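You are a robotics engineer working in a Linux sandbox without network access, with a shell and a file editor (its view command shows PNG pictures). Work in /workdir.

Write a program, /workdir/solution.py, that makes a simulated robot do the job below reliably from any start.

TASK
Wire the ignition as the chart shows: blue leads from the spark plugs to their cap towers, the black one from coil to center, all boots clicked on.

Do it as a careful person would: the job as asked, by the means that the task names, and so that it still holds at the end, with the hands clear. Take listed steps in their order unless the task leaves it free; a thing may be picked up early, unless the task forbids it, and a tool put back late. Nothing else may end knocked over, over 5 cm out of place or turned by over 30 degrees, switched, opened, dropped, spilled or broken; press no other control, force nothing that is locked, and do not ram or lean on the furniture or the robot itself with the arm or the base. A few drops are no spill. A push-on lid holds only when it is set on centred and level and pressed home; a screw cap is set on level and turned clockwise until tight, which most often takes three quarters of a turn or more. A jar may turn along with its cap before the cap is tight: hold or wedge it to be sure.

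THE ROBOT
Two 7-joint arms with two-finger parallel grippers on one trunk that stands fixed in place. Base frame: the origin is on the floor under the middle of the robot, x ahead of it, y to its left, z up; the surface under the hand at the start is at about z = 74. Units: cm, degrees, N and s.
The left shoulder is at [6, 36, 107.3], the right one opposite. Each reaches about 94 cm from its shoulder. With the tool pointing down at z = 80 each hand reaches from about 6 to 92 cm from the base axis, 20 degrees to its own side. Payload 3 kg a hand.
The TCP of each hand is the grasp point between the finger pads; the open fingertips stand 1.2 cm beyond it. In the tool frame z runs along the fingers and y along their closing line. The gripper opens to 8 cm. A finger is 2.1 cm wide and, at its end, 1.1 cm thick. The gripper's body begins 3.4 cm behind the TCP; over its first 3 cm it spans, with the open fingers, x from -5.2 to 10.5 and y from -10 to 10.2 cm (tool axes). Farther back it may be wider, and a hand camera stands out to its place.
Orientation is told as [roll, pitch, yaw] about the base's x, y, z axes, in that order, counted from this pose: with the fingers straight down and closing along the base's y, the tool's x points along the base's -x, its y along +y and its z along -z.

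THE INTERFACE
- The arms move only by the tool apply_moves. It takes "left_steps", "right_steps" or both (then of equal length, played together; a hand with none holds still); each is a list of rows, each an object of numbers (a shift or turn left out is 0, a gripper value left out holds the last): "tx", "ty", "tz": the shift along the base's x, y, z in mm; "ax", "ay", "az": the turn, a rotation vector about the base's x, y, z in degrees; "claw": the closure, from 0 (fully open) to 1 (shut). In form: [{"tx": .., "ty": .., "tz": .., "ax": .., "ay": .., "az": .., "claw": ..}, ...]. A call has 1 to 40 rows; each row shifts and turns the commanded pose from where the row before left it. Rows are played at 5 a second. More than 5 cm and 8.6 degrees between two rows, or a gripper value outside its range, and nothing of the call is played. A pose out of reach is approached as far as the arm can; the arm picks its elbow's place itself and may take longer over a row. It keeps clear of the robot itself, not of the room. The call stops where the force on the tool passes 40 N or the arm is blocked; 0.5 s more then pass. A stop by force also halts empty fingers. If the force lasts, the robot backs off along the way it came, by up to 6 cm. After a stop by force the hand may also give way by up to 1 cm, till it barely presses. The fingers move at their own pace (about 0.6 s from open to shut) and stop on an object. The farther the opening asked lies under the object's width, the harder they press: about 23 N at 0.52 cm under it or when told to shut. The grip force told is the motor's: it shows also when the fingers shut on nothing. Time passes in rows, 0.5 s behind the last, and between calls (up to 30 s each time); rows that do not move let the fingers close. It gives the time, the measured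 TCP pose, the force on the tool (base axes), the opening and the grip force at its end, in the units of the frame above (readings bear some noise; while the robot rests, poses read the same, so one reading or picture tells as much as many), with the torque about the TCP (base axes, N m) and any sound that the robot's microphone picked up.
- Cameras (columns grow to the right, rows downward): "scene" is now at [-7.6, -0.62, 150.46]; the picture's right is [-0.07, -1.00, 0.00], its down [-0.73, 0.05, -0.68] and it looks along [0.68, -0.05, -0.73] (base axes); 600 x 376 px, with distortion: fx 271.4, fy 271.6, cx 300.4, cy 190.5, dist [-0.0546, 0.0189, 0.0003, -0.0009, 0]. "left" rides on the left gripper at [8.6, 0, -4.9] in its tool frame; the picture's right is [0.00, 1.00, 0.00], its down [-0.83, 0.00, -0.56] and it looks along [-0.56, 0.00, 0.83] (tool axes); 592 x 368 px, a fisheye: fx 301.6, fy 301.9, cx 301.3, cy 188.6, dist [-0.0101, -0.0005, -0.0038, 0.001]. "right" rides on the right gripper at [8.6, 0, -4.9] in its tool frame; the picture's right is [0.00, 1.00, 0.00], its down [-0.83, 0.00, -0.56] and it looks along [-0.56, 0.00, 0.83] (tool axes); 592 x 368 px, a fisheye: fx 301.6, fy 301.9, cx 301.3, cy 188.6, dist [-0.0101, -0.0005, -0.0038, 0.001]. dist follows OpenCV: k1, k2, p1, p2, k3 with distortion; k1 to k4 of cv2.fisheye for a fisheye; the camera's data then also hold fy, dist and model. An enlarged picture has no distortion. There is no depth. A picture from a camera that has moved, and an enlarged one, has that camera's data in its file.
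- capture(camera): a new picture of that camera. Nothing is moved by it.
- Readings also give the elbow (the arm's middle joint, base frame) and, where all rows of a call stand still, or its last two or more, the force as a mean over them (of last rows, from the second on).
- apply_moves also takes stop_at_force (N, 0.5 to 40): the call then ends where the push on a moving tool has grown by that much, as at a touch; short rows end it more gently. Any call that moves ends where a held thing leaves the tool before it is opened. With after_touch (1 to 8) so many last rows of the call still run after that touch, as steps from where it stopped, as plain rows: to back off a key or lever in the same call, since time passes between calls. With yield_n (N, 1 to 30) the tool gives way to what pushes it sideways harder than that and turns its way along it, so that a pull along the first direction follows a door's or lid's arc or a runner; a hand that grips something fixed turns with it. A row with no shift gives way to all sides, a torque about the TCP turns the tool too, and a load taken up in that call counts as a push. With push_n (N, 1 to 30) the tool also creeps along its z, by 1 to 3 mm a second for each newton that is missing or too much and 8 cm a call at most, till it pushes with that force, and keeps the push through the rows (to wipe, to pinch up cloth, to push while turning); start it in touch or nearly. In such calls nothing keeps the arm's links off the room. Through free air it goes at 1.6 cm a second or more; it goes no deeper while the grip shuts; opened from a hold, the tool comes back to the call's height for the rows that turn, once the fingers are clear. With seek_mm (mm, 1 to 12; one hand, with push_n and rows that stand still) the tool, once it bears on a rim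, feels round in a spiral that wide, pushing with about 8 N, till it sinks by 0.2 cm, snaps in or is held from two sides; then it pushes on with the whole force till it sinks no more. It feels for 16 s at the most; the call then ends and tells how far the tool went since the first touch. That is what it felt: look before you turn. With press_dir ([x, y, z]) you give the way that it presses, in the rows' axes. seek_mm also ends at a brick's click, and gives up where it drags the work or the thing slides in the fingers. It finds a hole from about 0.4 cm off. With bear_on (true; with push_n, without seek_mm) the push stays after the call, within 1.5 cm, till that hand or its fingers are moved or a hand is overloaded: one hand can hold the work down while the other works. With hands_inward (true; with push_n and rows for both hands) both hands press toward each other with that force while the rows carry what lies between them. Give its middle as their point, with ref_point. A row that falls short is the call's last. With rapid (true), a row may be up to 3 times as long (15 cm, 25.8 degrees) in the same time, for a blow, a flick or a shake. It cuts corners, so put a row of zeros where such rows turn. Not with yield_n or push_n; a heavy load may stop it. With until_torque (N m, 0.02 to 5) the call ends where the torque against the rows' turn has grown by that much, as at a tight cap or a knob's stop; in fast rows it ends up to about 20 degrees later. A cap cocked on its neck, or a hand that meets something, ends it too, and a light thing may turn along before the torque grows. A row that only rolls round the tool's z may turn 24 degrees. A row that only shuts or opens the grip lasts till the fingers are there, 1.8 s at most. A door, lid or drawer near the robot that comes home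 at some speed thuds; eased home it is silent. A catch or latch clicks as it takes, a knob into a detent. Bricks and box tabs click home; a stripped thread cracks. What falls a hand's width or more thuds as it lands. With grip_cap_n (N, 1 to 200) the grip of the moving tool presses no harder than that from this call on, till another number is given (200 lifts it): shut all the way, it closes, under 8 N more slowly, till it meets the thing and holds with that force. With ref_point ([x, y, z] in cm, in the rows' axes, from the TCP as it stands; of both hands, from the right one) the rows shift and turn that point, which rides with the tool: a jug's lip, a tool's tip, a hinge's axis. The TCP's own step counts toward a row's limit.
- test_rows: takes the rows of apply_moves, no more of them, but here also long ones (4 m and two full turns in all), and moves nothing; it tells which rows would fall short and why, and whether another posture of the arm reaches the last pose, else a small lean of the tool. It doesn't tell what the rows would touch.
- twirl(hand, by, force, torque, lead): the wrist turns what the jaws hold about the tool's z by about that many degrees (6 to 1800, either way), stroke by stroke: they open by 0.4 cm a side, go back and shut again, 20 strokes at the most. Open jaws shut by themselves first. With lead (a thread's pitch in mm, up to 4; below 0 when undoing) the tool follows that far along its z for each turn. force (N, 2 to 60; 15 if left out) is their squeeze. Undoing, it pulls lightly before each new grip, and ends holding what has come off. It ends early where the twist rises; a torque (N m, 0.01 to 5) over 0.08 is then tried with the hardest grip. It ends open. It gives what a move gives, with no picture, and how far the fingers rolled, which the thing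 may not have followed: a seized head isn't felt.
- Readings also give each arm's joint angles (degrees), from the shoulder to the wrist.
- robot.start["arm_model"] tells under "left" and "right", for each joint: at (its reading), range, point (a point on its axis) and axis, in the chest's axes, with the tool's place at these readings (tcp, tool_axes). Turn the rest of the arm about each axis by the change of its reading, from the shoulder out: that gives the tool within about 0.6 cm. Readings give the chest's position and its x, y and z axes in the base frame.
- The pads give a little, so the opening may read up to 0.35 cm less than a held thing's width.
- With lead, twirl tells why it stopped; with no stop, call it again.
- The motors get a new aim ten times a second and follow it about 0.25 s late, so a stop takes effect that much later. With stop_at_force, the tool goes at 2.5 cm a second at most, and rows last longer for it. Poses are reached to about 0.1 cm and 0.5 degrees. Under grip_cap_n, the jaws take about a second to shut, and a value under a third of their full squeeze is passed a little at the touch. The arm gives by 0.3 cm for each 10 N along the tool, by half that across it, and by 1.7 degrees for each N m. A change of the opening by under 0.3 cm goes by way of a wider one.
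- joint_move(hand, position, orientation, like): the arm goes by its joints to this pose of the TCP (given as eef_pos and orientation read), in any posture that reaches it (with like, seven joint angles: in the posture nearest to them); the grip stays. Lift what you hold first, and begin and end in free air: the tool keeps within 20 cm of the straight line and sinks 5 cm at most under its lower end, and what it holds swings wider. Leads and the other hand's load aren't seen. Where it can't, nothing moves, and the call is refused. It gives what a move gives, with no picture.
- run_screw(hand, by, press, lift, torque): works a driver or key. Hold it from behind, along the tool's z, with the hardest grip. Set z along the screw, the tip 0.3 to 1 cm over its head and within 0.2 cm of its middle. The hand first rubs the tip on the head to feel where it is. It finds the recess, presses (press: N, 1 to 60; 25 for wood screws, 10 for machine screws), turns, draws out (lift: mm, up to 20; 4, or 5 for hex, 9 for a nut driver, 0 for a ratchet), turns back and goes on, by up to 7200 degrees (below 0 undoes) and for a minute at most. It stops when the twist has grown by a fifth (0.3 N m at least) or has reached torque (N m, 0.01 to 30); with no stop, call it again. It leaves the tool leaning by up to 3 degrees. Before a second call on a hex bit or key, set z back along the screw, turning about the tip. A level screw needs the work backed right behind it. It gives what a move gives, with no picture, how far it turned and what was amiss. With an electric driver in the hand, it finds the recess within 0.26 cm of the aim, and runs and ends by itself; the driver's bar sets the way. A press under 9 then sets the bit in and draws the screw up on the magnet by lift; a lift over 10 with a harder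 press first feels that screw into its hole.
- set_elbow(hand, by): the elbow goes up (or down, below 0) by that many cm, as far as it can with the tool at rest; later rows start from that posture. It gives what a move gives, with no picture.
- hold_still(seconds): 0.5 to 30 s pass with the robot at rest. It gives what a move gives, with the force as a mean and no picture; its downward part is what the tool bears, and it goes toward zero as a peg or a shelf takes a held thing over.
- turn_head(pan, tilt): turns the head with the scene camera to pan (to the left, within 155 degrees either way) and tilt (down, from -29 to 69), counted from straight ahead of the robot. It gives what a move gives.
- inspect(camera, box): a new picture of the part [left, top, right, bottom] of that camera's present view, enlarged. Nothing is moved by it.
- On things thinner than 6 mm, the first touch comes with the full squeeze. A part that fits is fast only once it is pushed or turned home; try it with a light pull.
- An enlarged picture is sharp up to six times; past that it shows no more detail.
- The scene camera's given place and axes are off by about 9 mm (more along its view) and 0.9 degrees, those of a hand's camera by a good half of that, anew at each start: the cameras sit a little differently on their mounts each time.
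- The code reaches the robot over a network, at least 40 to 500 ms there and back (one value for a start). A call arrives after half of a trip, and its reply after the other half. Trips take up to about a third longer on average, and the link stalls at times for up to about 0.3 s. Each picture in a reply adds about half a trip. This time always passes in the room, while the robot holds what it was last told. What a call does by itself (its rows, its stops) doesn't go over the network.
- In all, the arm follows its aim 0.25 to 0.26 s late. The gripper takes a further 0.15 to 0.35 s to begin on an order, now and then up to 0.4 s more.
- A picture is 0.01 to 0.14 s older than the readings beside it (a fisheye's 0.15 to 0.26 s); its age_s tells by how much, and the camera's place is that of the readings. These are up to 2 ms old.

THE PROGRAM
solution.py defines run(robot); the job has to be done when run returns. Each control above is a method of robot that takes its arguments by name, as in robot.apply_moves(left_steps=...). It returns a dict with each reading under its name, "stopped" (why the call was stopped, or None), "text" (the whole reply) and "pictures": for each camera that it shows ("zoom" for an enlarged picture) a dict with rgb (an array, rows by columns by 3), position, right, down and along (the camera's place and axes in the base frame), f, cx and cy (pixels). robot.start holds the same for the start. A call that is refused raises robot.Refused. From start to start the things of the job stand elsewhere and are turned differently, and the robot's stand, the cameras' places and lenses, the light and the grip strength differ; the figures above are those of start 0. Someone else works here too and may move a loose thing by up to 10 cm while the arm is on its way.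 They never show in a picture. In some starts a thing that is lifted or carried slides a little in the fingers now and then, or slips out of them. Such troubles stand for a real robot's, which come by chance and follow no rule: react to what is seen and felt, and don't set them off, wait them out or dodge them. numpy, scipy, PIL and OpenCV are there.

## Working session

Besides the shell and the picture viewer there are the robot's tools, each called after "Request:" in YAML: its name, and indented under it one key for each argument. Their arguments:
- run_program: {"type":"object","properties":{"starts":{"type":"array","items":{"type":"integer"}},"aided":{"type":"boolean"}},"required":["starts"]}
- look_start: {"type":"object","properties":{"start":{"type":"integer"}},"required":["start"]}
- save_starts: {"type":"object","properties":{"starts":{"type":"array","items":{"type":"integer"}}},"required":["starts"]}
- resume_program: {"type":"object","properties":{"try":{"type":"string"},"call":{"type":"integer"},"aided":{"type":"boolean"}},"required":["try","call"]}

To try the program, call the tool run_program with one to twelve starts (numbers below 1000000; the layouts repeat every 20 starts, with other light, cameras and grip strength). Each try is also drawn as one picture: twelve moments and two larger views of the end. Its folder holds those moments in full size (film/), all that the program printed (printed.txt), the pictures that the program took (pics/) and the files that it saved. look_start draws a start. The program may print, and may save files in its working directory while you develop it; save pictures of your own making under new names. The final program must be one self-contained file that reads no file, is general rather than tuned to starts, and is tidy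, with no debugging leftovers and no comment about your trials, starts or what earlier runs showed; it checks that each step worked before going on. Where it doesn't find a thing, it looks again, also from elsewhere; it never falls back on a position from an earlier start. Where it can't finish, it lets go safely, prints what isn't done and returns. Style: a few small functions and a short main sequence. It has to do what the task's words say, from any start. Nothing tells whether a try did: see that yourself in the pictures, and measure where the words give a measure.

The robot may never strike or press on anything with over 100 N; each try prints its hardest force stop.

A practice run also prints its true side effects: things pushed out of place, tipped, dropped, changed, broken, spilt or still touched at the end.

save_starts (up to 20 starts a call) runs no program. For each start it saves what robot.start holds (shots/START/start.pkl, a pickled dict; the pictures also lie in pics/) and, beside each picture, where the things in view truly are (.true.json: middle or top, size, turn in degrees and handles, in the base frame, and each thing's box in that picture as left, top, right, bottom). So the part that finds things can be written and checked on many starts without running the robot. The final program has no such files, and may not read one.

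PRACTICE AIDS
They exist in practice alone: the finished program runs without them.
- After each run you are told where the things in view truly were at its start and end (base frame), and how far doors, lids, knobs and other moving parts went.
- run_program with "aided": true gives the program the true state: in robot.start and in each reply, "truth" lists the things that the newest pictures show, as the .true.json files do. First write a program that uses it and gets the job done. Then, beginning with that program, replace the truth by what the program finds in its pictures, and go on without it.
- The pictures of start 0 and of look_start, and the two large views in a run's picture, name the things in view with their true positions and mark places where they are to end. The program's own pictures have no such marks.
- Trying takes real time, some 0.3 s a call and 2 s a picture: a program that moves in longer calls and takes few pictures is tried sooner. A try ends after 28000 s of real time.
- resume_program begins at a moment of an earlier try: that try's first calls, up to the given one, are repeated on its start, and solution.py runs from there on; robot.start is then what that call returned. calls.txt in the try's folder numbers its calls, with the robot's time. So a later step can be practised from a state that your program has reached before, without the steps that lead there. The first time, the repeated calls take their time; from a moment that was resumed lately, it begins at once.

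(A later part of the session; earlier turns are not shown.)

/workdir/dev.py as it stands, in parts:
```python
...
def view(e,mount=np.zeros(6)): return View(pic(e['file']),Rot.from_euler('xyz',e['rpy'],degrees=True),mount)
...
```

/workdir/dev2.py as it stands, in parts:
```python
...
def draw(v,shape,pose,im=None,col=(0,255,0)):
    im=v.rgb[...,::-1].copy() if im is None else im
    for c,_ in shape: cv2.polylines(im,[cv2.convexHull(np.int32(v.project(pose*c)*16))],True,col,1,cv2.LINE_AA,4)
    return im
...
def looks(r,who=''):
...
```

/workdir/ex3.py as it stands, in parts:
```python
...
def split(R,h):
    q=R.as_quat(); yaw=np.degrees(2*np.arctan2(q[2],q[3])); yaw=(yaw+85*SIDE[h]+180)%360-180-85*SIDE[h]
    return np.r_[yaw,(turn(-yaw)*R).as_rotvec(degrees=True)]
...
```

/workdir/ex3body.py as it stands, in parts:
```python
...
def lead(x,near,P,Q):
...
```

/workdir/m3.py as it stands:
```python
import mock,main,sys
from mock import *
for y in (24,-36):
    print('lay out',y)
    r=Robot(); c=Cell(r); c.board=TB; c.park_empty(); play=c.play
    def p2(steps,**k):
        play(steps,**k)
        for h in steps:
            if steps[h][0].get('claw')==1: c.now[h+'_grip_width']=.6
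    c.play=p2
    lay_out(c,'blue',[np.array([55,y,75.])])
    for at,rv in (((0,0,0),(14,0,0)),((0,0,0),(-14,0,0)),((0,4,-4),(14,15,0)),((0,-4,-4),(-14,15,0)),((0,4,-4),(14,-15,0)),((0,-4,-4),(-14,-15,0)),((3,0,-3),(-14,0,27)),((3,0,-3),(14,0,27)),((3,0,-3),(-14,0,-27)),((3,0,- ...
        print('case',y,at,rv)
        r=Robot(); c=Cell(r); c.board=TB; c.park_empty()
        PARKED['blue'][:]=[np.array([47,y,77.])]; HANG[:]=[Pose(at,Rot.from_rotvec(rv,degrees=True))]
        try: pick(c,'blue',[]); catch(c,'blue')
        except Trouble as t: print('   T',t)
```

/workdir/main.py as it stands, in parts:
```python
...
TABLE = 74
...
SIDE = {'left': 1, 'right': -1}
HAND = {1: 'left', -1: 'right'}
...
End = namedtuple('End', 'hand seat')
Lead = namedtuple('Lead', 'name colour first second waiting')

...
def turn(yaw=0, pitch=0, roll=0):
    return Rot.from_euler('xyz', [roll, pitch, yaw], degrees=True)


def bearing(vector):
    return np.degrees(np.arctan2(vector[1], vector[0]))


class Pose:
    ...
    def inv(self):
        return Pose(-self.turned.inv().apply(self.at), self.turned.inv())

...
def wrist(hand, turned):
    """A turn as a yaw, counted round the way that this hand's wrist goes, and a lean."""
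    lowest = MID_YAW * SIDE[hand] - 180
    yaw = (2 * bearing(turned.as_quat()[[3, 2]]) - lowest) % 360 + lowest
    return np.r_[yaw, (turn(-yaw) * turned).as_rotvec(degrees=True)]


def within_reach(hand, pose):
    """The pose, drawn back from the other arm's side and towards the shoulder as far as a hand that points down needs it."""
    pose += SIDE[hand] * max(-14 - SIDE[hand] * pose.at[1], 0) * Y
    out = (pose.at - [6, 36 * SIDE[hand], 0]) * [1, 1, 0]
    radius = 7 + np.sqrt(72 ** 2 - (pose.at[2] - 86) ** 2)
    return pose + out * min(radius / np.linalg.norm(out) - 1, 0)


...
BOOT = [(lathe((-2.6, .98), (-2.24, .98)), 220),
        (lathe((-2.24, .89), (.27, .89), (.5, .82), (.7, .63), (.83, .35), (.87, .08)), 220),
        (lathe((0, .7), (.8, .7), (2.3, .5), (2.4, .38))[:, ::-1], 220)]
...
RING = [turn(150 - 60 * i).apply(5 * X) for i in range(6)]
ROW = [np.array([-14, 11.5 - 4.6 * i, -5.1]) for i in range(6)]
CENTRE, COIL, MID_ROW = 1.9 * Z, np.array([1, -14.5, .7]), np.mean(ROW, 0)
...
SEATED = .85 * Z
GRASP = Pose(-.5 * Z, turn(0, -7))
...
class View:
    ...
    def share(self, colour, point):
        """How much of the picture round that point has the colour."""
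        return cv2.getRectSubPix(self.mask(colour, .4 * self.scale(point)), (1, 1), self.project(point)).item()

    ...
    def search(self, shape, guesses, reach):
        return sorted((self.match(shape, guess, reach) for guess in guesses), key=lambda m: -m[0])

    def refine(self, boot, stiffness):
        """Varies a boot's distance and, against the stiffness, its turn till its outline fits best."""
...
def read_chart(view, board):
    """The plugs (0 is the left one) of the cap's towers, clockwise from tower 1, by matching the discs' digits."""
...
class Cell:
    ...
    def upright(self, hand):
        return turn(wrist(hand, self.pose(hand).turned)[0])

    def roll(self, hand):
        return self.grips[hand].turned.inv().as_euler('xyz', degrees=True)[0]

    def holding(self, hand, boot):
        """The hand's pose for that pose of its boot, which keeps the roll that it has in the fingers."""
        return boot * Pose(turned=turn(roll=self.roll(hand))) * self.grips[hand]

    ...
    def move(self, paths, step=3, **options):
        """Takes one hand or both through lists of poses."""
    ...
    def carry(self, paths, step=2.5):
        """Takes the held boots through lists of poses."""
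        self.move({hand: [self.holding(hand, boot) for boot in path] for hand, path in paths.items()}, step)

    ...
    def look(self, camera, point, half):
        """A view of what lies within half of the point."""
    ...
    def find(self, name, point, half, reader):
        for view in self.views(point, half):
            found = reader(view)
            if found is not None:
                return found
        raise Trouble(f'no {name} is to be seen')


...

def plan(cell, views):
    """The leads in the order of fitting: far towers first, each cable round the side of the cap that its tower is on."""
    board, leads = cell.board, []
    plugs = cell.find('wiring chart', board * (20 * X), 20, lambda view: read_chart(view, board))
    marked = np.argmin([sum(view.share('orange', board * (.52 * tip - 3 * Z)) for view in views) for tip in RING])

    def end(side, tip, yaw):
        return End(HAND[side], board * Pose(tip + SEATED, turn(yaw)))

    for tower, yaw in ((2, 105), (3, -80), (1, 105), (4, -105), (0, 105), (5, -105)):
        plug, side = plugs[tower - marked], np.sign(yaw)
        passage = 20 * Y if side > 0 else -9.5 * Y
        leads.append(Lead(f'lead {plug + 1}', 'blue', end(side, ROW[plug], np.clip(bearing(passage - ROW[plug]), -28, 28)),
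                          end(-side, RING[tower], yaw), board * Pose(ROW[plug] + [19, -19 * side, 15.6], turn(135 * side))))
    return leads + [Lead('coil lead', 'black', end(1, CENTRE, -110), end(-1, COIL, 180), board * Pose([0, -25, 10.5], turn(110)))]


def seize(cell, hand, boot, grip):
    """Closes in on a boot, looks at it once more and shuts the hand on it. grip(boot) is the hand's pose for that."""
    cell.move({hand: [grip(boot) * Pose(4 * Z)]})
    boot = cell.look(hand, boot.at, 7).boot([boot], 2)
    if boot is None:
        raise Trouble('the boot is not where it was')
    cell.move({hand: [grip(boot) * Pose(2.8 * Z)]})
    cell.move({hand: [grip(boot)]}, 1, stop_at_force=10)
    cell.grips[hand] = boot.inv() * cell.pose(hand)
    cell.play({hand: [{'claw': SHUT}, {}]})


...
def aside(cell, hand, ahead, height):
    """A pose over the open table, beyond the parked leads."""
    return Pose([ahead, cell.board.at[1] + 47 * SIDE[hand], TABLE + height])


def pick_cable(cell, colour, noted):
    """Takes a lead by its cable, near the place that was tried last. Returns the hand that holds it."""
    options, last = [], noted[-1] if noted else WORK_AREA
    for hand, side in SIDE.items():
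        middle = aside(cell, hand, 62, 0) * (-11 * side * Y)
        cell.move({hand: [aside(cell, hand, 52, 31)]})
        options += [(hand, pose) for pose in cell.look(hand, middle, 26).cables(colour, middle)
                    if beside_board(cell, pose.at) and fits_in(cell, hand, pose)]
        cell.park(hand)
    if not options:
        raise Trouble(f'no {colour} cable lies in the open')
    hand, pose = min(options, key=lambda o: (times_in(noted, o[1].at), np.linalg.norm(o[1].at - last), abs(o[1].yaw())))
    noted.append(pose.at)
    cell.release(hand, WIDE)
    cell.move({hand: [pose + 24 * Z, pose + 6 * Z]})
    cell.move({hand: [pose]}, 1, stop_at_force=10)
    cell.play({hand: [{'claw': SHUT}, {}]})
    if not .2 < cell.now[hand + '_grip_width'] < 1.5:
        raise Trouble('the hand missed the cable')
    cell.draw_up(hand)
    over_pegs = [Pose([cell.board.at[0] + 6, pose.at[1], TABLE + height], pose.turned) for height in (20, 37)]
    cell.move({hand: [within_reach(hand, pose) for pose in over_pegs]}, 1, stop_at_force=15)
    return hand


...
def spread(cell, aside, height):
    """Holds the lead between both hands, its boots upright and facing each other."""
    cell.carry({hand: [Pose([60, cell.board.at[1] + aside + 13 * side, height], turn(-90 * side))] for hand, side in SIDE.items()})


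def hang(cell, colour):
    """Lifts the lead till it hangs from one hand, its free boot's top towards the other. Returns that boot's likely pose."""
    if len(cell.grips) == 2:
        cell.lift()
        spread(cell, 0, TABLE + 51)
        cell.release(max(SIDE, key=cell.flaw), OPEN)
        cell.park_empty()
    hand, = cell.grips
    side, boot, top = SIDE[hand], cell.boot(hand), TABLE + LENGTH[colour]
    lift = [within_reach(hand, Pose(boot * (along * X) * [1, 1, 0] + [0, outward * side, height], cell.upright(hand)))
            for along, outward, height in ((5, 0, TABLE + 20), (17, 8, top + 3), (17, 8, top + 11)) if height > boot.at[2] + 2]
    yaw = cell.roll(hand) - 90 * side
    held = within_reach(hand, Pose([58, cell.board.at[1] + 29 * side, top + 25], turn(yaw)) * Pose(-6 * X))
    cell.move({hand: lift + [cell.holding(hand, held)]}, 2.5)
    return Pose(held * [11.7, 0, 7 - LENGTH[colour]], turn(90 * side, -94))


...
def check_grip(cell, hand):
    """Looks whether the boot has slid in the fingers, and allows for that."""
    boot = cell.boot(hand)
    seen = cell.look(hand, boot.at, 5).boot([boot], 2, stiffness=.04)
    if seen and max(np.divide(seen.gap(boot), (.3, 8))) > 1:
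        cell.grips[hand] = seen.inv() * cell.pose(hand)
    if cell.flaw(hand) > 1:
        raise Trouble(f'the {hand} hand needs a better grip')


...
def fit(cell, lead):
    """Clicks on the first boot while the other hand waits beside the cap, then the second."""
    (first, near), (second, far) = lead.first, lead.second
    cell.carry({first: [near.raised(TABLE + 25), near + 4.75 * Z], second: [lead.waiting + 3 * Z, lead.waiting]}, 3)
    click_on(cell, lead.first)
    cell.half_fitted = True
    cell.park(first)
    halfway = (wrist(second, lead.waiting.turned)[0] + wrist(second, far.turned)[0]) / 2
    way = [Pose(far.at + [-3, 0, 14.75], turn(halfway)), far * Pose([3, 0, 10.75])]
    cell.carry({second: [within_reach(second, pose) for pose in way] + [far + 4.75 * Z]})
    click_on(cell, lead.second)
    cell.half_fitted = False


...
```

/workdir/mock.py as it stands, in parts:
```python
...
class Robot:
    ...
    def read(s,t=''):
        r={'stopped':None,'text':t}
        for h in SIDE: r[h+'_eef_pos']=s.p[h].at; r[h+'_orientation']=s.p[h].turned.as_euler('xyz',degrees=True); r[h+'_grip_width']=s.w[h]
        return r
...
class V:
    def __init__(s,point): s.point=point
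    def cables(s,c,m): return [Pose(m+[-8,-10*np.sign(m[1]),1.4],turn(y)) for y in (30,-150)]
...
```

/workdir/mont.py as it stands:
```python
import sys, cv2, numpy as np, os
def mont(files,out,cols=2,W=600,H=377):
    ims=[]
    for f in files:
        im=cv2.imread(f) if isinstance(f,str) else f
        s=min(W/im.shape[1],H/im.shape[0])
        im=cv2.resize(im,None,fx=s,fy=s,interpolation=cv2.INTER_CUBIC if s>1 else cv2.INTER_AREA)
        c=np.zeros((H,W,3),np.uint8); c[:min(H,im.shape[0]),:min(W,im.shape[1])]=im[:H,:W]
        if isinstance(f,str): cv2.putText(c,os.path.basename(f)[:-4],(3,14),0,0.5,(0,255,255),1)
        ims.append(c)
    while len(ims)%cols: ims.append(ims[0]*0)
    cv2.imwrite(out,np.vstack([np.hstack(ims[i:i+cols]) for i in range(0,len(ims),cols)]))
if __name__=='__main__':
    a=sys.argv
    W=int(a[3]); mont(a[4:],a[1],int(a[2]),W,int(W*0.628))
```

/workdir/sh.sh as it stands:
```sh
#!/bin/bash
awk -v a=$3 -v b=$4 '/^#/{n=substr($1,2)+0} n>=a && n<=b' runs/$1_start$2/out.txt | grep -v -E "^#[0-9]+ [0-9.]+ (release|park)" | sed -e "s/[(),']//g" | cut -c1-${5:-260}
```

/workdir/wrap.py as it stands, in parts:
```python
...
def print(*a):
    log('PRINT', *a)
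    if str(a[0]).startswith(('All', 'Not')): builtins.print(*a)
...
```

View /workdir/m.jpg

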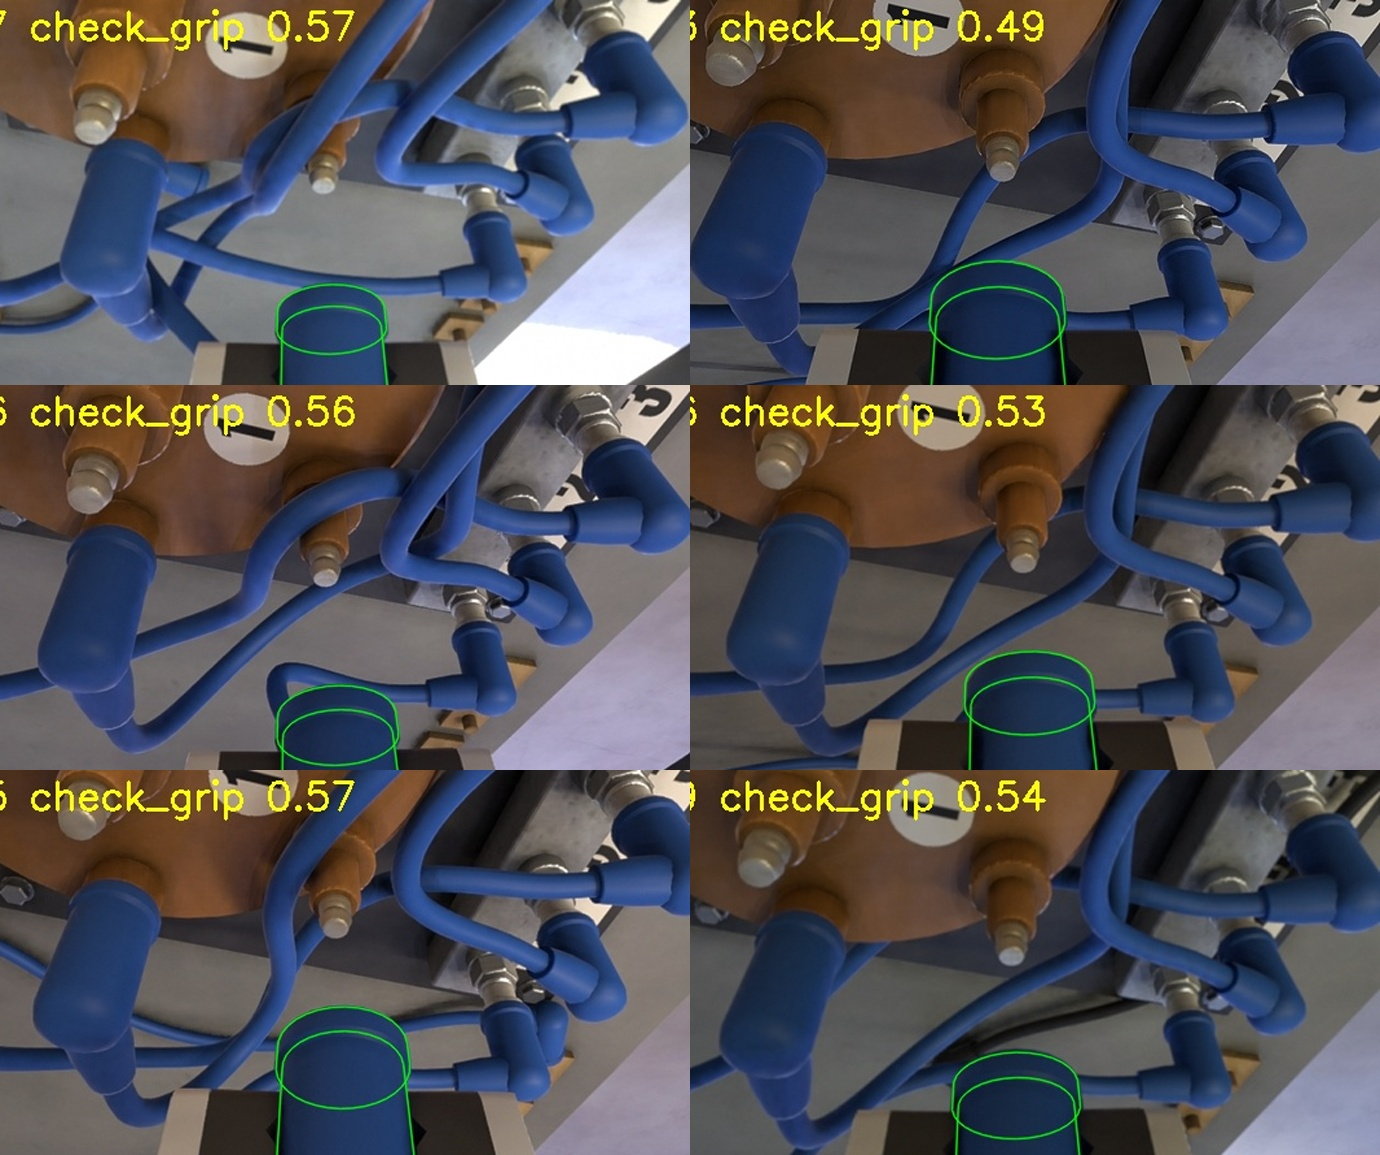

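```bash
cd /workdir && ./sh.sh 021 16 655 672 200; echo; ./sh.sh 021 18 758 812 200; echo; ./sh.sh 021 12 852 935 215 | grep -E "FIT|PRINT|hang|untwist"; echo;  ./sh.sh 021 21 762 900 215 | grep -E "FIT|PRINT|hang|untwist"
```

```text
#661 1322.3 fit l [73.46 10.7 100.12] [0 -8 -133] [0 0 -1] 4.36 0 r [55.69 -8.64 98.52] [0 -7 -20] [1 0 0] 1.64 33
#662 1323.8 fit l [73.45 10.7 100.1] [0 -8 -133] [0 0 0] 4.36 0
#663 1325.4 fit l [73.45 10.7 100.1] [0 -8 -133] [0 -1 0] 0.02 24
PRINT lead 4: the left hand lost its boot
#668 1339.2 hang<catch r [70.0 -24.88 122.3] [0 -2 -3] [0 0 0] 0.0 25 heard: thud stopped in row 18 right hand: the held thing left the tool; the commanded pose is now the measured one
PRINT lead 4: the right hand lost its boot
PRINT lead 4: no loose blue boot is to be seen
PRINT lead 4: no loose blue boot is to be seen
PRINT lead 4: no loose blue boot is to be seen

#758 1364.0 hang<catch r [62.06 -37.94 119.23] [0 -2 30] [-1 0 0] 4.45 0 heard: thud
#759 1365.3 hang<catch r [62.05 -37.93 119.22] [0 -2 30] [1 0 0] 4.45 0
#760 1367.0 hang<catch r [62.05 -37.93 119.22] [0 -2 30] [0 0 0] 0.0 30
PRINT coil lead: the right hand lost its boot
#771 1378.8 pick r [78.34 -34.46 88.93] [0 0 0] [0 0 0] 2.67 0
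   FIT 774 pick right score 0.48 [ 80.46 -34.8   75.12] [ 91.  11. 136.]  14.9s
PRINT coil lead: there is no room to take that boot
#785 1402.8 pick r [78.25 -34.7 89.05] [0 0 0] [0 0 0] 2.67 0
   FIT 788 pick right score 0.49 [ 80.56 -34.8   74.97] [ 91.   8. 136.]  9.0s
PRINT coil lead: there is no room to take that boot
#792 1418.7 pick_cable<lay_out l [51.94 42.19 105.16] [0 0 0] [0 0 0] 2.71 0
   CABLES 795 left 0
#799 1426.8 pick_cable<lay_out r [51.96 -52.19 105.04] [0 0 0] [1 0 0] 2.67 0
   CABLES 802 right 14
PRINT coil lead: no black cable lies in the open

#852 1451.7 hang<catch r [62.36 -37.56 118.67] [0 -2 26] [0 -1 1] 0.0 21
PRINT coil lead: the right hand lost its boot
   FIT 866 pick right score 0.54 [ 68.19 -52.54  74.69] [ 93.   4. 110.]  11.1s
   FIT 871 seize<pick right score 0.54 [ 67.9  -52.55  74.76] [ 90.   0. 108.] vs guess [ 0.09  0.06 -0.28] [-2.4 -1.2  3.7]  3.9s
#876 1491.9 hang<catch r [61.77 -33.88 129.71] [0 0 -180] [0 0 0] 0.96 28
   FIT 881 untwist<catch left score 0.56 [ 52.13 -35.85 108.62] [-48. -80. -47.] vs guess [ 2.49 -0.17 -1.99] [-5.6 10.7  7. ]  5.9s
   FIT 885 seize<catch left score 0.54 [ 52.23 -35.4  108.55] [-13. -62. -87.] vs guess [-0.11  0.06  0.45] [-3.4 21.5 -1.9]  1.7s
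   FIT 892 check_grip<catch right score 0.60 [ 59.91 -28.11 102.77] [91.  4. 91.] vs guess [-0.04  0.19 -0.09] [ 0.6  0.9 -3.9]  3.2s
PRINT coil lead: the right hand needs a better grip
#895 1525.8 lift<hang<catch l [60.01 -1.94 102.18] [0 -7 -90] [0 0 0] 1.77 28 r [60.02 -25.96 103.13] [0 -1 90] [0 0 0] 0.96 28
#896 1528.4 spread<hang<catch l [59.91 8.0 124.45] [0 -7 -90] [-1 0 -1] 1.77 28 r [60.05 -15.92 125.58] [0 0 90] [0 0 0] 0.96 28
#902 1538.2 hang<catch l [57.98 30.15 128.4] [0 -7 -90] [0 0 0] 1.77 28
   FIT 907 untwist<catch right score 0.40 [ 57.63  17.56 104.8 ] [ 158.  -79. -146.] vs guess [-1.14  0.37  0.78] [-77.3  -8.5   6.4]  7.1s
PRINT coil lead: the free boot is not to be seen
#912 1561.7 hang<catch l [57.99 30.05 128.35] [0 -7 -90] [0 0 0] 1.77 29
   FIT 917 untwist<catch right score 0.46 [ 56.77  19.16 110.93] [ 36. -84.  47.] vs guess [ 4.86  1.23 -1.25] [-7.9  8.7 -3.6]  6.5s
   FIT 921 seize<catch right score 0.58 [ 56.88  18.44 110.14] [-26. -85. 111.] vs guess [-0.84 -0.25  0.63] [ 2.  -0.3  6. ]  3.7s
   FIT 928 check_grip<catch right score 0.57 [ 59.9   -8.4  102.69] [ 0. -0. 89.] vs guess [-0.22  0.1   0.01] [ 0.3  0.  -0.9]  3.2s
   FIT 931 check_grip<catch left score 0.35 [ 60.06  17.84 102.73] [ -2.   3. -91.] vs guess [-0.04  0.06  0.03] [-1.8  3.1 -0.5]  3.1s
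   FIT 936 check_grip<click_on<fit left score 0.38 [69.73 -5.1  94.76] [  -3.    0. -113.] vs guess [-0.08  0.22 -0.1 ] [-2.9  0.3 -2.7]  2.8s

#762 1522.3 hang<catch l [60.69 22.74 127.71] [0 2 -172] [0 1 0] 0.0 31
PRINT coil lead: the left hand lost its boot
   FIT 776 pick left score 0.49 [50.81 34.23 74.74] [ 86.   4. -44.]  7.5s
   FIT 781 seize<pick left score 0.49 [50.85 34.13 74.7 ] [ 90.   1. -43.] vs guess [ 0.1  -0.04  0.04] [3.2 0.9 2.7]  3.4s
#786 1570.1 hang<catch l [54.3 24.05 129.77] [0 -1 0] [0 0 -1] 0.91 40
   FIT 791 untwist<catch right score 0.44 [ 64.13  23.68 104.9 ] [ 44. -89. -45.] vs guess [-1.08 -0.43  0.4 ] [-90.9   3.1   2.4]  8.9s
#792 1590.1 untwist<catch l [63.33 14.18 130.9] [0 -1 90] [-1 1 0] 0.91 40
   FIT 795 untwist<catch right score 0.57 [ 63.5   24.76 108.78] [-112.  -76.  -73.] vs guess [ 2.72  0.2  -0.95] [ 85.  -10.7   3.7]  13.7s
#796 1601.9 untwist<catch l [53.13 23.2 127.96] [0 -1 6] [0 0 0] 0.91 40
   FIT 799 untwist<catch right score 0.50 [ 62.85  25.21 105.93] [-72. -82. 165.] vs guess [-0.15  0.85 -1.2 ] [3.5 6.4 8. ]  11.9s
   FIT 803 seize<catch right score 0.53 [ 62.67  24.52 105.54] [ -98.  -82. -169.] vs guess [-0.39  0.27  0.67] [-0.3 -3.7 -0.3]  3.2s
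   FIT 810 check_grip<catch left score 0.53 [ 60.09  18.16 102.86] [ 89.   4. -91.] vs guess [-0.    0.12 -0.04] [-0.5 -0.8 -3.5]  3.8s
PRINT coil lead: the left hand needs a better grip
#813 1635.8 lift<hang<catch l [60.03 15.91 103.44] [0 -1 -90] [0 0 0] 0.91 40 r [60.08 -7.92 102.09] [0 -7 90] [0 0 0] 1.72 40
#814 1638.6 spread<hang<catch l [59.96 5.67 125.7] [0 -1 -90] [0 1 0] 0.91 40 r [59.96 -18.11 124.32] [0 -7 90] [0 0 0] 1.72 40
#820 1649.6 hang<catch r [58.03 -39.88 128.47] [0 -7 90] [0 0 0] 1.72 40
   FIT 825 untwist<catch left score 0.60 [ 58.95 -32.03 109.37] [-54. -63. -39.] vs guess [ 3.1   0.95 -3.97] [-3.  20.6 21.9]  6.2s
   FIT 829 seize<catch left score 0.32 [ 59.72 -31.98 107.81] [-48. -59. -44.] vs guess [-1.13  1.3  -0.28] [2.1 4.  1.5]  2.5s
PRINT coil lead: the boot is not where it was
#834 1683.0 hang<catch r [58.04 -40.02 128.46] [0 -7 90] [0 0 0] 1.72 40
   FIT 839 untwist<catch left score 0.60 [ 59.01 -32.13 109.33] [-47. -69. -47.] vs guess [ 3.06  1.01 -4.08] [-3.6 18.9 15.3]  7.0s
   FIT 843 seize<catch left score 0.35 [ 59.29 -31.94 108.14] [-18. -64. -74.] vs guess [-1.09  0.58 -0.08] [ 4.2  9.8 -6.7]  1.9s
PRINT coil lead: the boot is not where it was
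#848 1716.4 hang<catch r [58.04 -39.99 128.46] [0 -7 90] [0 -1 0] 1.72 40
   FIT 853 untwist<catch left score 0.59 [ 59.02 -32.03 109.23] [-49. -68. -47.] vs guess [ 2.96  1.02 -3.97] [-4.6 19.1 15.9]  5.4s
   FIT 857 seize<catch left score 0.35 [ 59.24 -32.27 108.14] [-20. -68. -71.] vs guess [-0.89  0.52 -0.47] [ 5.9  5.4 -7.5]  1.9s
PRINT coil lead: the boot is not where it was
#862 1748.9 hang<catch r [58.04 -40.01 128.36] [0 -7 90] [-1 0 -1] 1.72 40
   FIT 867 untwist<catch left score 0.60 [ 59.   -31.53 108.95] [-40. -68. -56.] vs guess [ 2.72  1.   -3.45] [-5.1 21.4 13.5]  6.4s
   FIT 871 seize<catch left score 0.42 [ 58.97 -30.43 107.53] [-27. -59. -67.] vs guess [-1.66  0.25  0.64] [ 2.6 10.4  0.7]  2.3s
   FIT 878 check_grip<catch left score 0.49 [ 60.09  -0.03 104.1 ] [ -5.  -4. -88.] vs guess [-1.97  0.11  1.37] [-5.6 -4.4  1.3]  4.7s
PRINT coil lead: the left hand needs a better grip
#881 1791.2 lift<hang<catch l [59.96 -1.94 102.16] [0 -7 -90] [0 -1 0] 0.95 40 r [59.99 -28.08 101.99] [0 -7 90] [1 0 0] 1.72 40
#882 1794.1 spread<hang<catch l [59.81 6.26 122.98] [0 -3 -91] [0 0 1] 0.95 40 r [59.96 -17.9 124.34] [0 -7 90] [1 0 -1] 1.72 40
#888 1805.9 hang<catch r [58.07 -39.96 128.52] [0 -7 90] [0 0 -1] 1.72 40
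   FIT 893 untwist<catch left score 0.54 [ 59.02 -28.62 106.6 ] [  16.  -89. -112.] vs guess [ 0.57  1.02 -0.38] [-6.6  5.  -0.1]  5.8s
   FIT 897 seize<catch left score 0.54 [ 58.95 -28.76 106.65] [-134.  -84.   38.] vs guess [ 0.06 -0.05 -0.14] [ 0.1 -5.   4.4]  1.7s
```

```bash
cd /workdir && python3 - <<'E'
from mont import mont
r='runs/021_start'
mont([r+x+'.jpg' for x in ('21/fit_825','21/fit_829','21/fit_843','21/fit_791','12/fit_885','12/fit_907','12/fit_917','12/fit_931','18/fit_774','18/cab_802','14/fit_623','14/fit_756')],'m.jpg',4,400,400)
E
```

```text
(no output)
```

View /workdir/m.jpg

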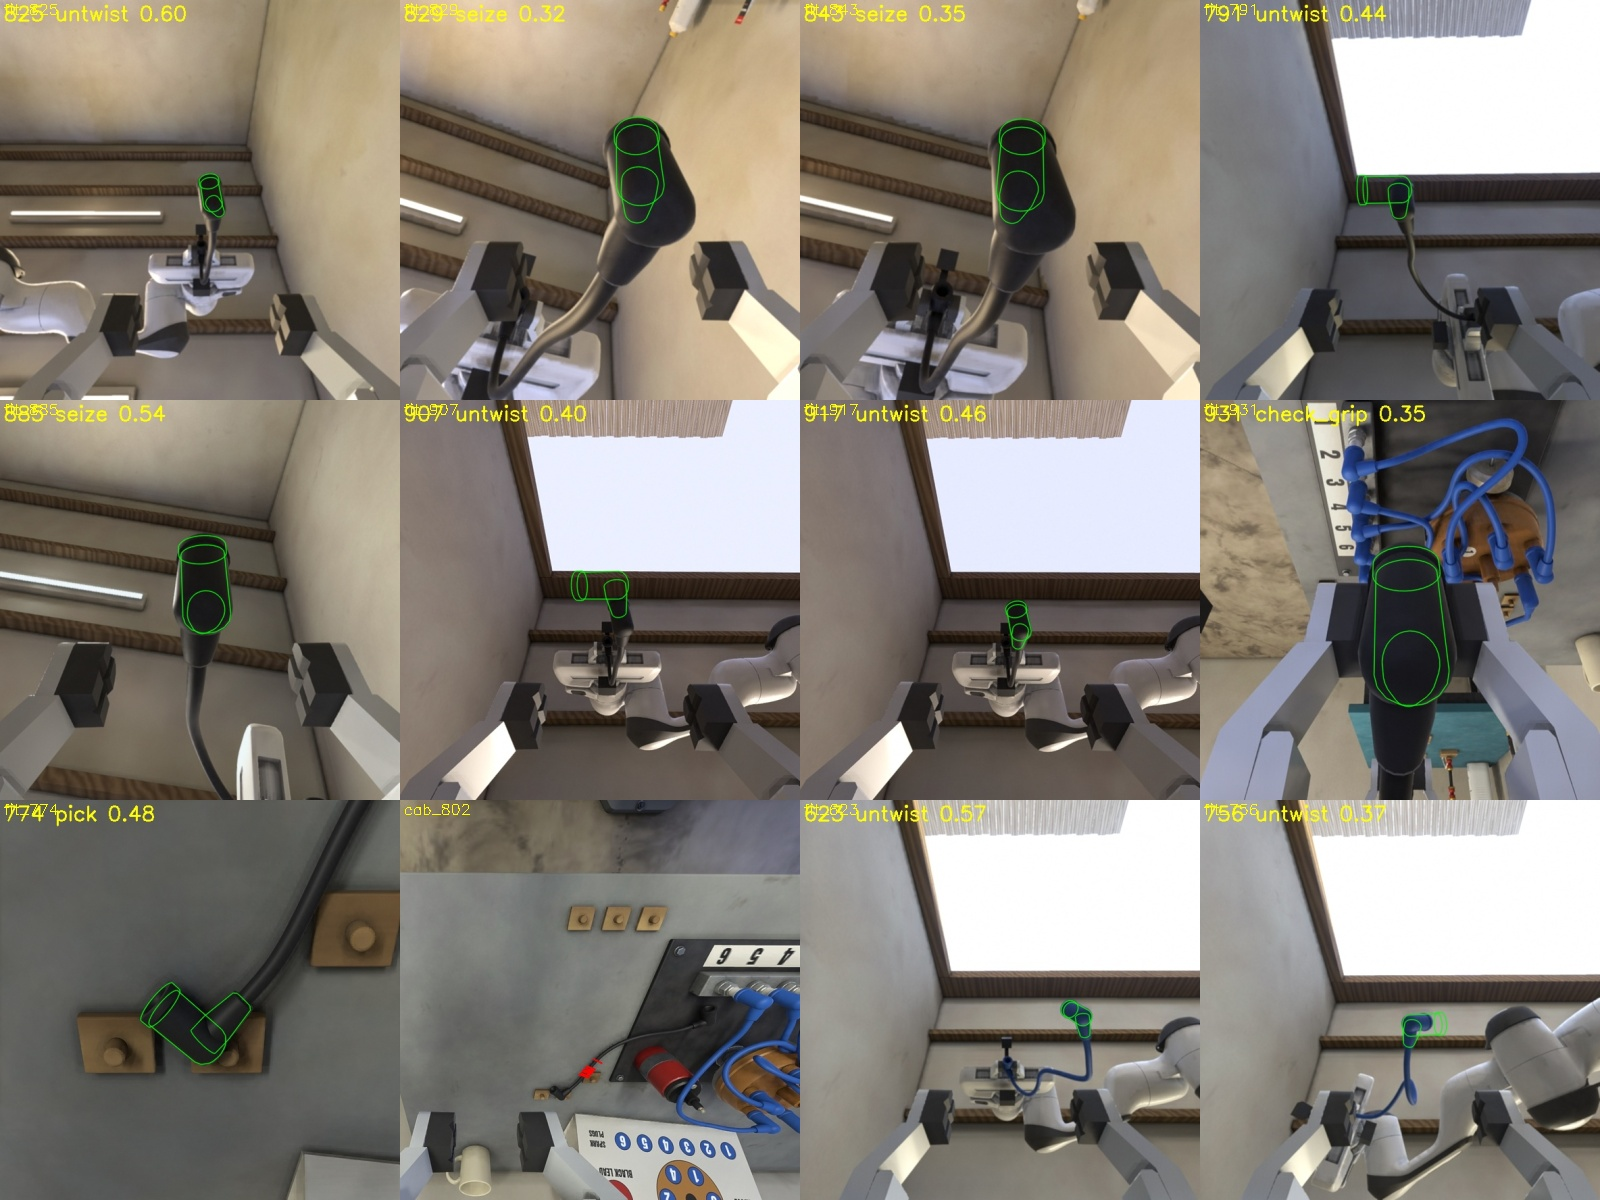

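```bash
cd /workdir && cp main.py main_v21.py && python3 - <<'E'
s=open('main.py').read()
def rep(a,b):
    global s
    assert s.count(a)==1,(s.count(a),a)
    s=s.replace(a,b)
rep("'name colour first second waiting'","'name colour first second waiting route'")
a=s.index("def plan(cell"); b=s.index("def seize(")
s=s[:a]+'''def blue_lead(board, plug, tower, yaw):
    """Its second boot waits beside the cap, then goes high over the plug and round the outside of the towers."""
    side, tip = np.sign(yaw), ROW[plug]
    leaving = np.clip(bearing((20 * Y if side > 0 else -9.5 * Y) - tip), -28, 28)
    outward = np.array([8, 10 * side - tip[1], 0])
    waiting, *route = [board * Pose(tip + shift, turn(135 * side)) for shift in
                       ([19, -19 * side, 15.6], [7, -3 * side, 24.5], outward + np.sqrt(25.5 ** 2 - outward @ outward) * Z)]
    return Lead(f'lead {plug + 1}', 'blue', end(board, side, tip, leaving), end(board, -side, RING[tower], yaw), waiting, route)


def plan(cell, views):
    """The leads in the order of fitting: far towers first, each cable round the side of the cap that its tower is on."""
    board = cell.board
    plugs = cell.find('wiring chart', board * (20 * X), 20, lambda view: read_chart(view, board))
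    marked = np.argmin([sum(view.share('orange', board * (.52 * tip - 3 * Z)) for view in views) for tip in RING])
    leads = [blue_lead(board, plugs[tower - marked], tower, yaw)
             for tower, yaw in ((2, 105), (3, -80), (1, 105), (4, -105), (0, 105), (5, -105))]
    return leads + [Lead('coil lead', 'black', end(board, 1, CENTRE, -110), end(board, -1, COIL, 180),
                         board * Pose([0, -25, 10.5], turn(110)), [board * Pose(COIL + [-3, 0, 15.6], turn(145))])]


'''+s[b:]
rep('''def blue_lead(''','''def end(board, side, tip, yaw):
    return End(HAND[side], board * Pose(tip + SEATED, turn(yaw)))


def blue_lead(''')
rep('''    halfway = (wrist(second, lead.waiting.turned)[0] + wrist(second, far.turned)[0]) / 2
    way = [Pose(far.at + [-3, 0, 14.75], turn(halfway)), far * Pose([3, 0, 10.75])]
    cell.carry({second: [within_reach(second, pose) for pose in way] + [far + 4.75 * Z]})
''','''    cell.carry({second: [within_reach(second, pose) for pose in lead.route + [far * Pose([3, 0, 10.75])]] + [far + 4.75 * Z]})
''')
rep('''    def roll(self, hand):
        return self.grips[hand].turned.inv().as_euler('xyz', degrees=True)[0]
''','''    def skew(self, hand):
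        """The roll, pitch and yaw of the boot in the fingers."""
        return self.grips[hand].turned.inv().as_euler('xyz', degrees=True)
''')
rep("turn(roll=self.roll(hand))","turn(roll=self.skew(hand)[0])")
rep("yaw = cell.roll(hand) - 90 * side","yaw = cell.skew(hand)[0] - 90 * side")
rep('''    """Holds the lead between both hands, its boots upright and facing each other."""
    cell.carry({hand: [Pose([60, cell.board.at[1] + aside + 13 * side, height], turn(-90 * side))] for hand, side in SIDE.items()})
''','''    """Holds the lead between both hands, its boots facing each other."""
    cell.move({hand: [Pose([60, cell.board.at[1] + aside + 13 * side, height], turn(-90 * side - cell.skew(hand)[2])) * GRASP]
               for hand, side in SIDE.items()}, 2.5)
''')
rep("cell.board.at[1] + 47 * SIDE[hand]","cell.board.at[1] + 42 * SIDE[hand]")
rep("* (-11 * side * Y)","* (-6 * side * Y)")
rep('''    lift = [within_reach(hand, Pose(boot * (along * X) * [1, 1, 0] + [0, outward * side, height], cell.upright(hand)))
            for along, outward, height in ((5, 0, TABLE + 20), (17, 8, top + 3), (17, 8, top + 11)) if height > boot.at[2] + 2]
''','''    near, middle = boot * (5 * X), boot * (17 * X)
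    middle[1] += np.clip(cell.board.at[1] + 36 * side - middle[1], -8, 8)
    lift = [within_reach(hand, Pose([*place[:2], height], cell.upright(hand)))
            for place, height in ((near, TABLE + 20), (middle, top + 3), (middle, top + 11)) if height > boot.at[2] + 2]
''')
rep('''    boot = cell.look(hand, boot.at, 7).boot([boot], 2)
''','''    view = cell.look(hand, boot.at, 7)
    boot = view.boot([boot], 2) or view.boot([boot + share * (view.eye - boot.at) for share in (-.3, -.15, .15, .3, .4)], 3)
''')
rep('''    seen = cell.look(hand, boot.at, 5).boot([boot], 2, stiffness=.04)
''','''    view = cell.look(hand, boot.at, 5)
    seen = view.boot([boot], 2, stiffness=.04) or view.boot([boot * Pose(turned=turn(0, a)) for a in range(-60, 61, 10)], 2)
''')
open('main.py','w').write(s)
E
grep -n "\bend\b" main.py; sed -i 's/def __init__(s,point): s.point=point/def __init__(s,point): s.point=point; s.eye=point+[0,0,10]/' mock.py; python3 mock.py && python3 m3.py | grep -v ^case; cat dev2.py | head -40
```

```text
84:def rows(hand, start, end, count):
85:    angles = np.linspace(wrist(hand, start.turned), wrist(hand, end.turned), count + 1)
87:    steps = [np.r_[10 * (end.at - start.at) / count, (b * a.inv()).as_rotvec(degrees=True)] for a, b in zip(turns, turns[1:])]
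424:def end(board, side, tip, yaw):
435:    return Lead(f'lead {plug + 1}', 'blue', end(board, side, tip, leaving), end(board, -side, RING[tower], yaw), waiting, route)
445:    return leads + [Lead('coil lead', 'black', end(board, 1, CENTRE, -110), end(board, -1, COIL, 180),
563:    """Takes hold of the fitted boot of a lead whose other end did not go on."""
640:def click_on(cell, end):
642:    hand, seat = end
693:    ends = [(lead, end) for lead in leads for end in (lead.first, lead.second)]
695:        ends = [(lead, end) for lead, end in ends if view.share(lead.colour, end.seat.at) < .5]
lead 3 left [55.5 -2.7 83. ] 28 [73.8 -2.5 88.1] 105
lead 6 right [ 55.5 -16.5  83. ] 8 [73.8 -7.5 88.1] -80
lead 5 left [ 55.5 -11.9  83. ] 28 [69.5  0.  88.1] 105
lead 2 right [55.5  1.9 83. ] -28 [ 69.5 -10.   88.1] -105
lead 1 left [55.5  6.5 83. ] 28 [65.2 -2.5 88.1] 105
lead 4 right [55.5 -7.3 83. ] -27 [65.2 -7.5 88.1] -105
coil lead left [69.5 -5.  90. ] -110 [ 70.5 -19.5  88.8] 180
All seven leads are clicked on.
232 1757
lay out 24
   ['untwist', 'catch'] left [ 61.4  16.8 136.1] [-170.   -0.   -7.   -0.] err 0.60 margin 26 j4 [   8   29   21   33   -7  125 -146]
lay out -36
   ['untwist', 'catch'] right [ 63.8 -25.7 136.1] [170.   0.  -7.  -0.] err 0.74 margin 20 j4 [   6   26    5   36    0  124 -159]
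import json,glob,time,numpy as np,cv2,pickle
from main import *
from mont import mont
np.set_printoptions(precision=2,suppress=True,linewidth=200)
def pic(f):
    c=json.load(open(f+'.json')); c['rgb']=cv2.imread(f+'.png')[...,::-1].copy(); c['position']=np.array(c['position']); return c
def draw(v,shape,pose,im=None,col=(0,255,0)):
    im=v.rgb[...,::-1].copy() if im is None else im
    for c,_ in shape: cv2.polylines(im,[cv2.convexHull(np.int32(v.project(pose*c)*16))],True,col,1,cv2.LINE_AA,4)
    return im
def sview(f):
    p=pic(f); return View(p,'scene',axes_of(p),np.zeros(6))
RUNS=sorted(glob.glob('runs/01[01]_start*'))
TB=Pose([69.5,-5,87.25])
def looks(r,who=''):
    num=lambda f:int(''.join(c for c in f.split('/')[-1] if c.isdigit()))
    for f,z in zip(sorted(glob.glob(r+'/look_*.json'),key=num),sorted(glob.glob(r+'/pics/*_zoom.png'),key=num)):
        e=json.load(open(f)); n=num(f)
        if who not in e['who']: continue
        v=View(pic(z[:-4]),e['camera'],np.array(e['frame']),np.array(e['mount'])); v.n=int(n); v.e=e; v.point=np.array(e['point'])
        if e['hand']: v.hand=Pose(e['hand'][0],turn(*e['hand'][1][::-1]))
        yield v
```

```bash
cd /workdir && sed -i 's/^def end(board/def terminal(board/; s/ end(board, / terminal(board, /g' main.py && python3 mock.py | tail -2 && cat > t18.py <<'E'
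from dev2 import *
import re
ims=[]
for s,ns in ((21,(829,843,857)),(12,(931,936,747)),(14,(631,)),(15,(946,))):
    r='runs/021_start%d'%s; L=open(r+'/out.txt').read()
    for v in looks(r):
        if v.n not in ns: continue
        m=re.search(r'FIT %d (\S+) .*?score (\S+) \[(.*?)\] \[(.*?)\] vs guess \[(.*?)\] \[(.*?)\]'%v.n,L)
        f=lambda t:np.array(t.split(),float)
        b=Pose(f(m[3]),turn(*f(m[4])[::-1])); boot=b*Pose(f(m[5]),Rot.from_rotvec(f(m[6]),degrees=True)).inv()
        if 'seize' in m[1]: g=[boot+sh*(v.eye-boot.at) for sh in (-.3,-.15,.15,.3,.4)]; k=3
        else: g=[boot*Pose(turned=turn(0,a)) for a in range(-60,61,10)]; k=2
        res=[v.refine(b,.002) for _,b in v.search(BOOT,g,k)[:3]]; sc,b=max(res,key=lambda t:t[0]); d=boot.inv()*b
        print(s,v.n,m[1],m[2],'->%.2f'%sc,d.at,d.turned.as_rotvec(degrees=True)); ims.append(draw(v,BOOT,b))
mont(ims,'m.jpg',4,400,400)
E
python3 t18.py
```

```text
All seven leads are clicked on.
232 1757
21 829 seize<catch 0.32 ->0.57 [-2.93  1.47  2.38] [-14.69  18.89  12.06]
21 843 seize<catch 0.35 ->0.58 [-3.58  0.71  2.81] [ -6.51  -3.51 -10.18]
21 857 seize<catch 0.35 ->0.57 [-3.51  0.63  2.72] [ -4.24  -3.54 -10.69]
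12 747 check_grip<click_on<fit 0.37 ->0.51 [ 1.02 -0.19  0.14] [ 5.09 31.55 -6.66]
12 931 check_grip<catch 0.35 ->0.61 [-2.05 -0.07  0.44] [  0.57 -32.17  -4.65]
12 936 check_grip<click_on<fit 0.38 ->0.54 [-1.99 -0.06  0.07] [  2.78 -43.67  -2.66]
14 631 seize<catch 0.26 ->0.36 [-1.41 -0.86  2.84] [  3.18 -10.25   0.51]
15 946 check_grip<click_on<fit 0.44 ->0.50 [-0.42  0.18 -0.  ] [ -1.66 -13.32   1.86]
```

View /workdir/m.jpg

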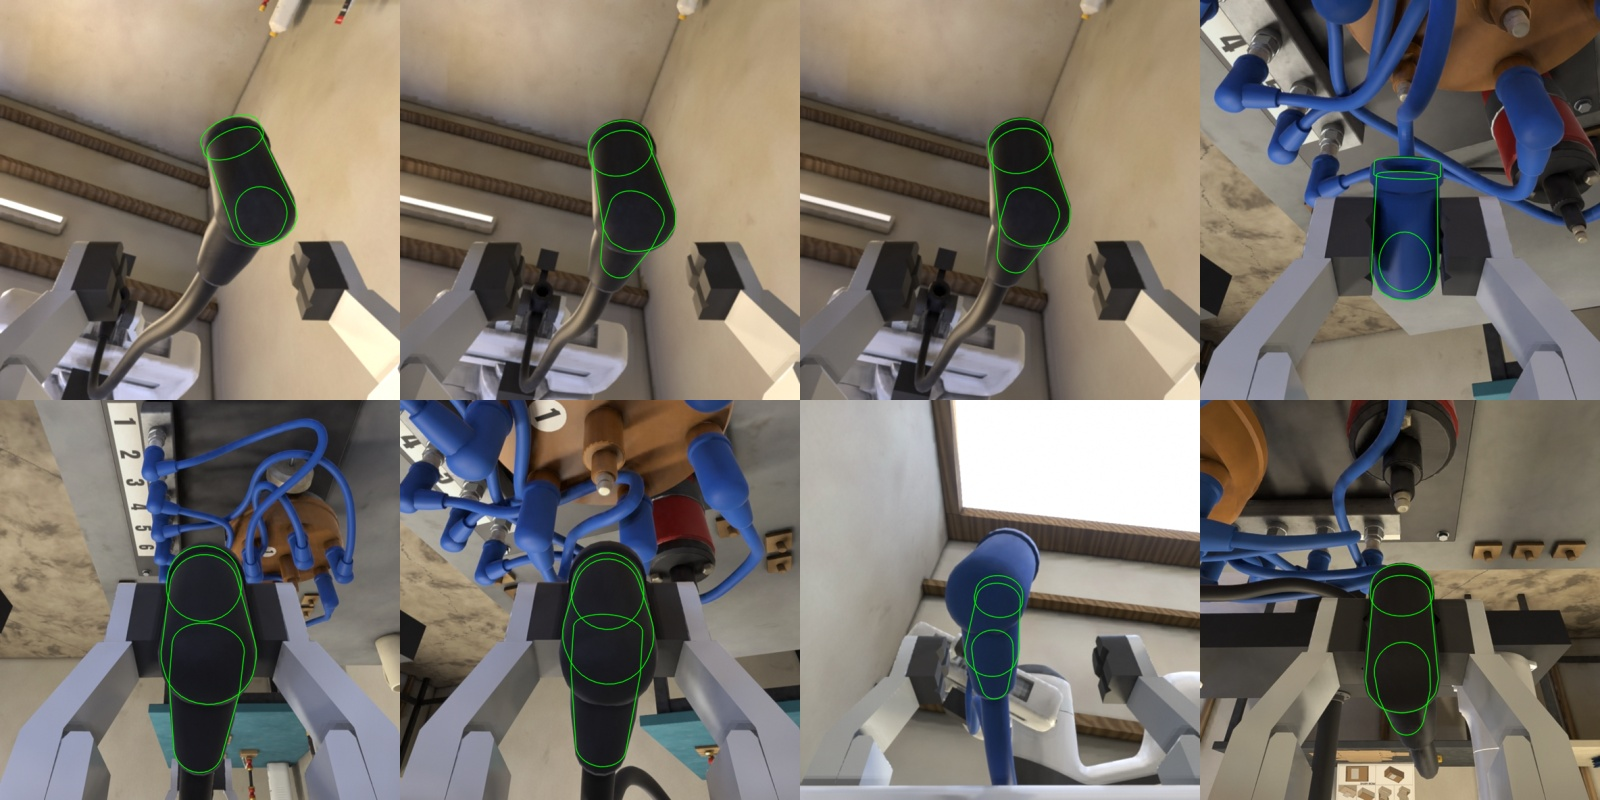

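```bash
cd /workdir && cat main.py wrap.py > solution.py; python3 -c "import solution"
```

```text
(no output)
```

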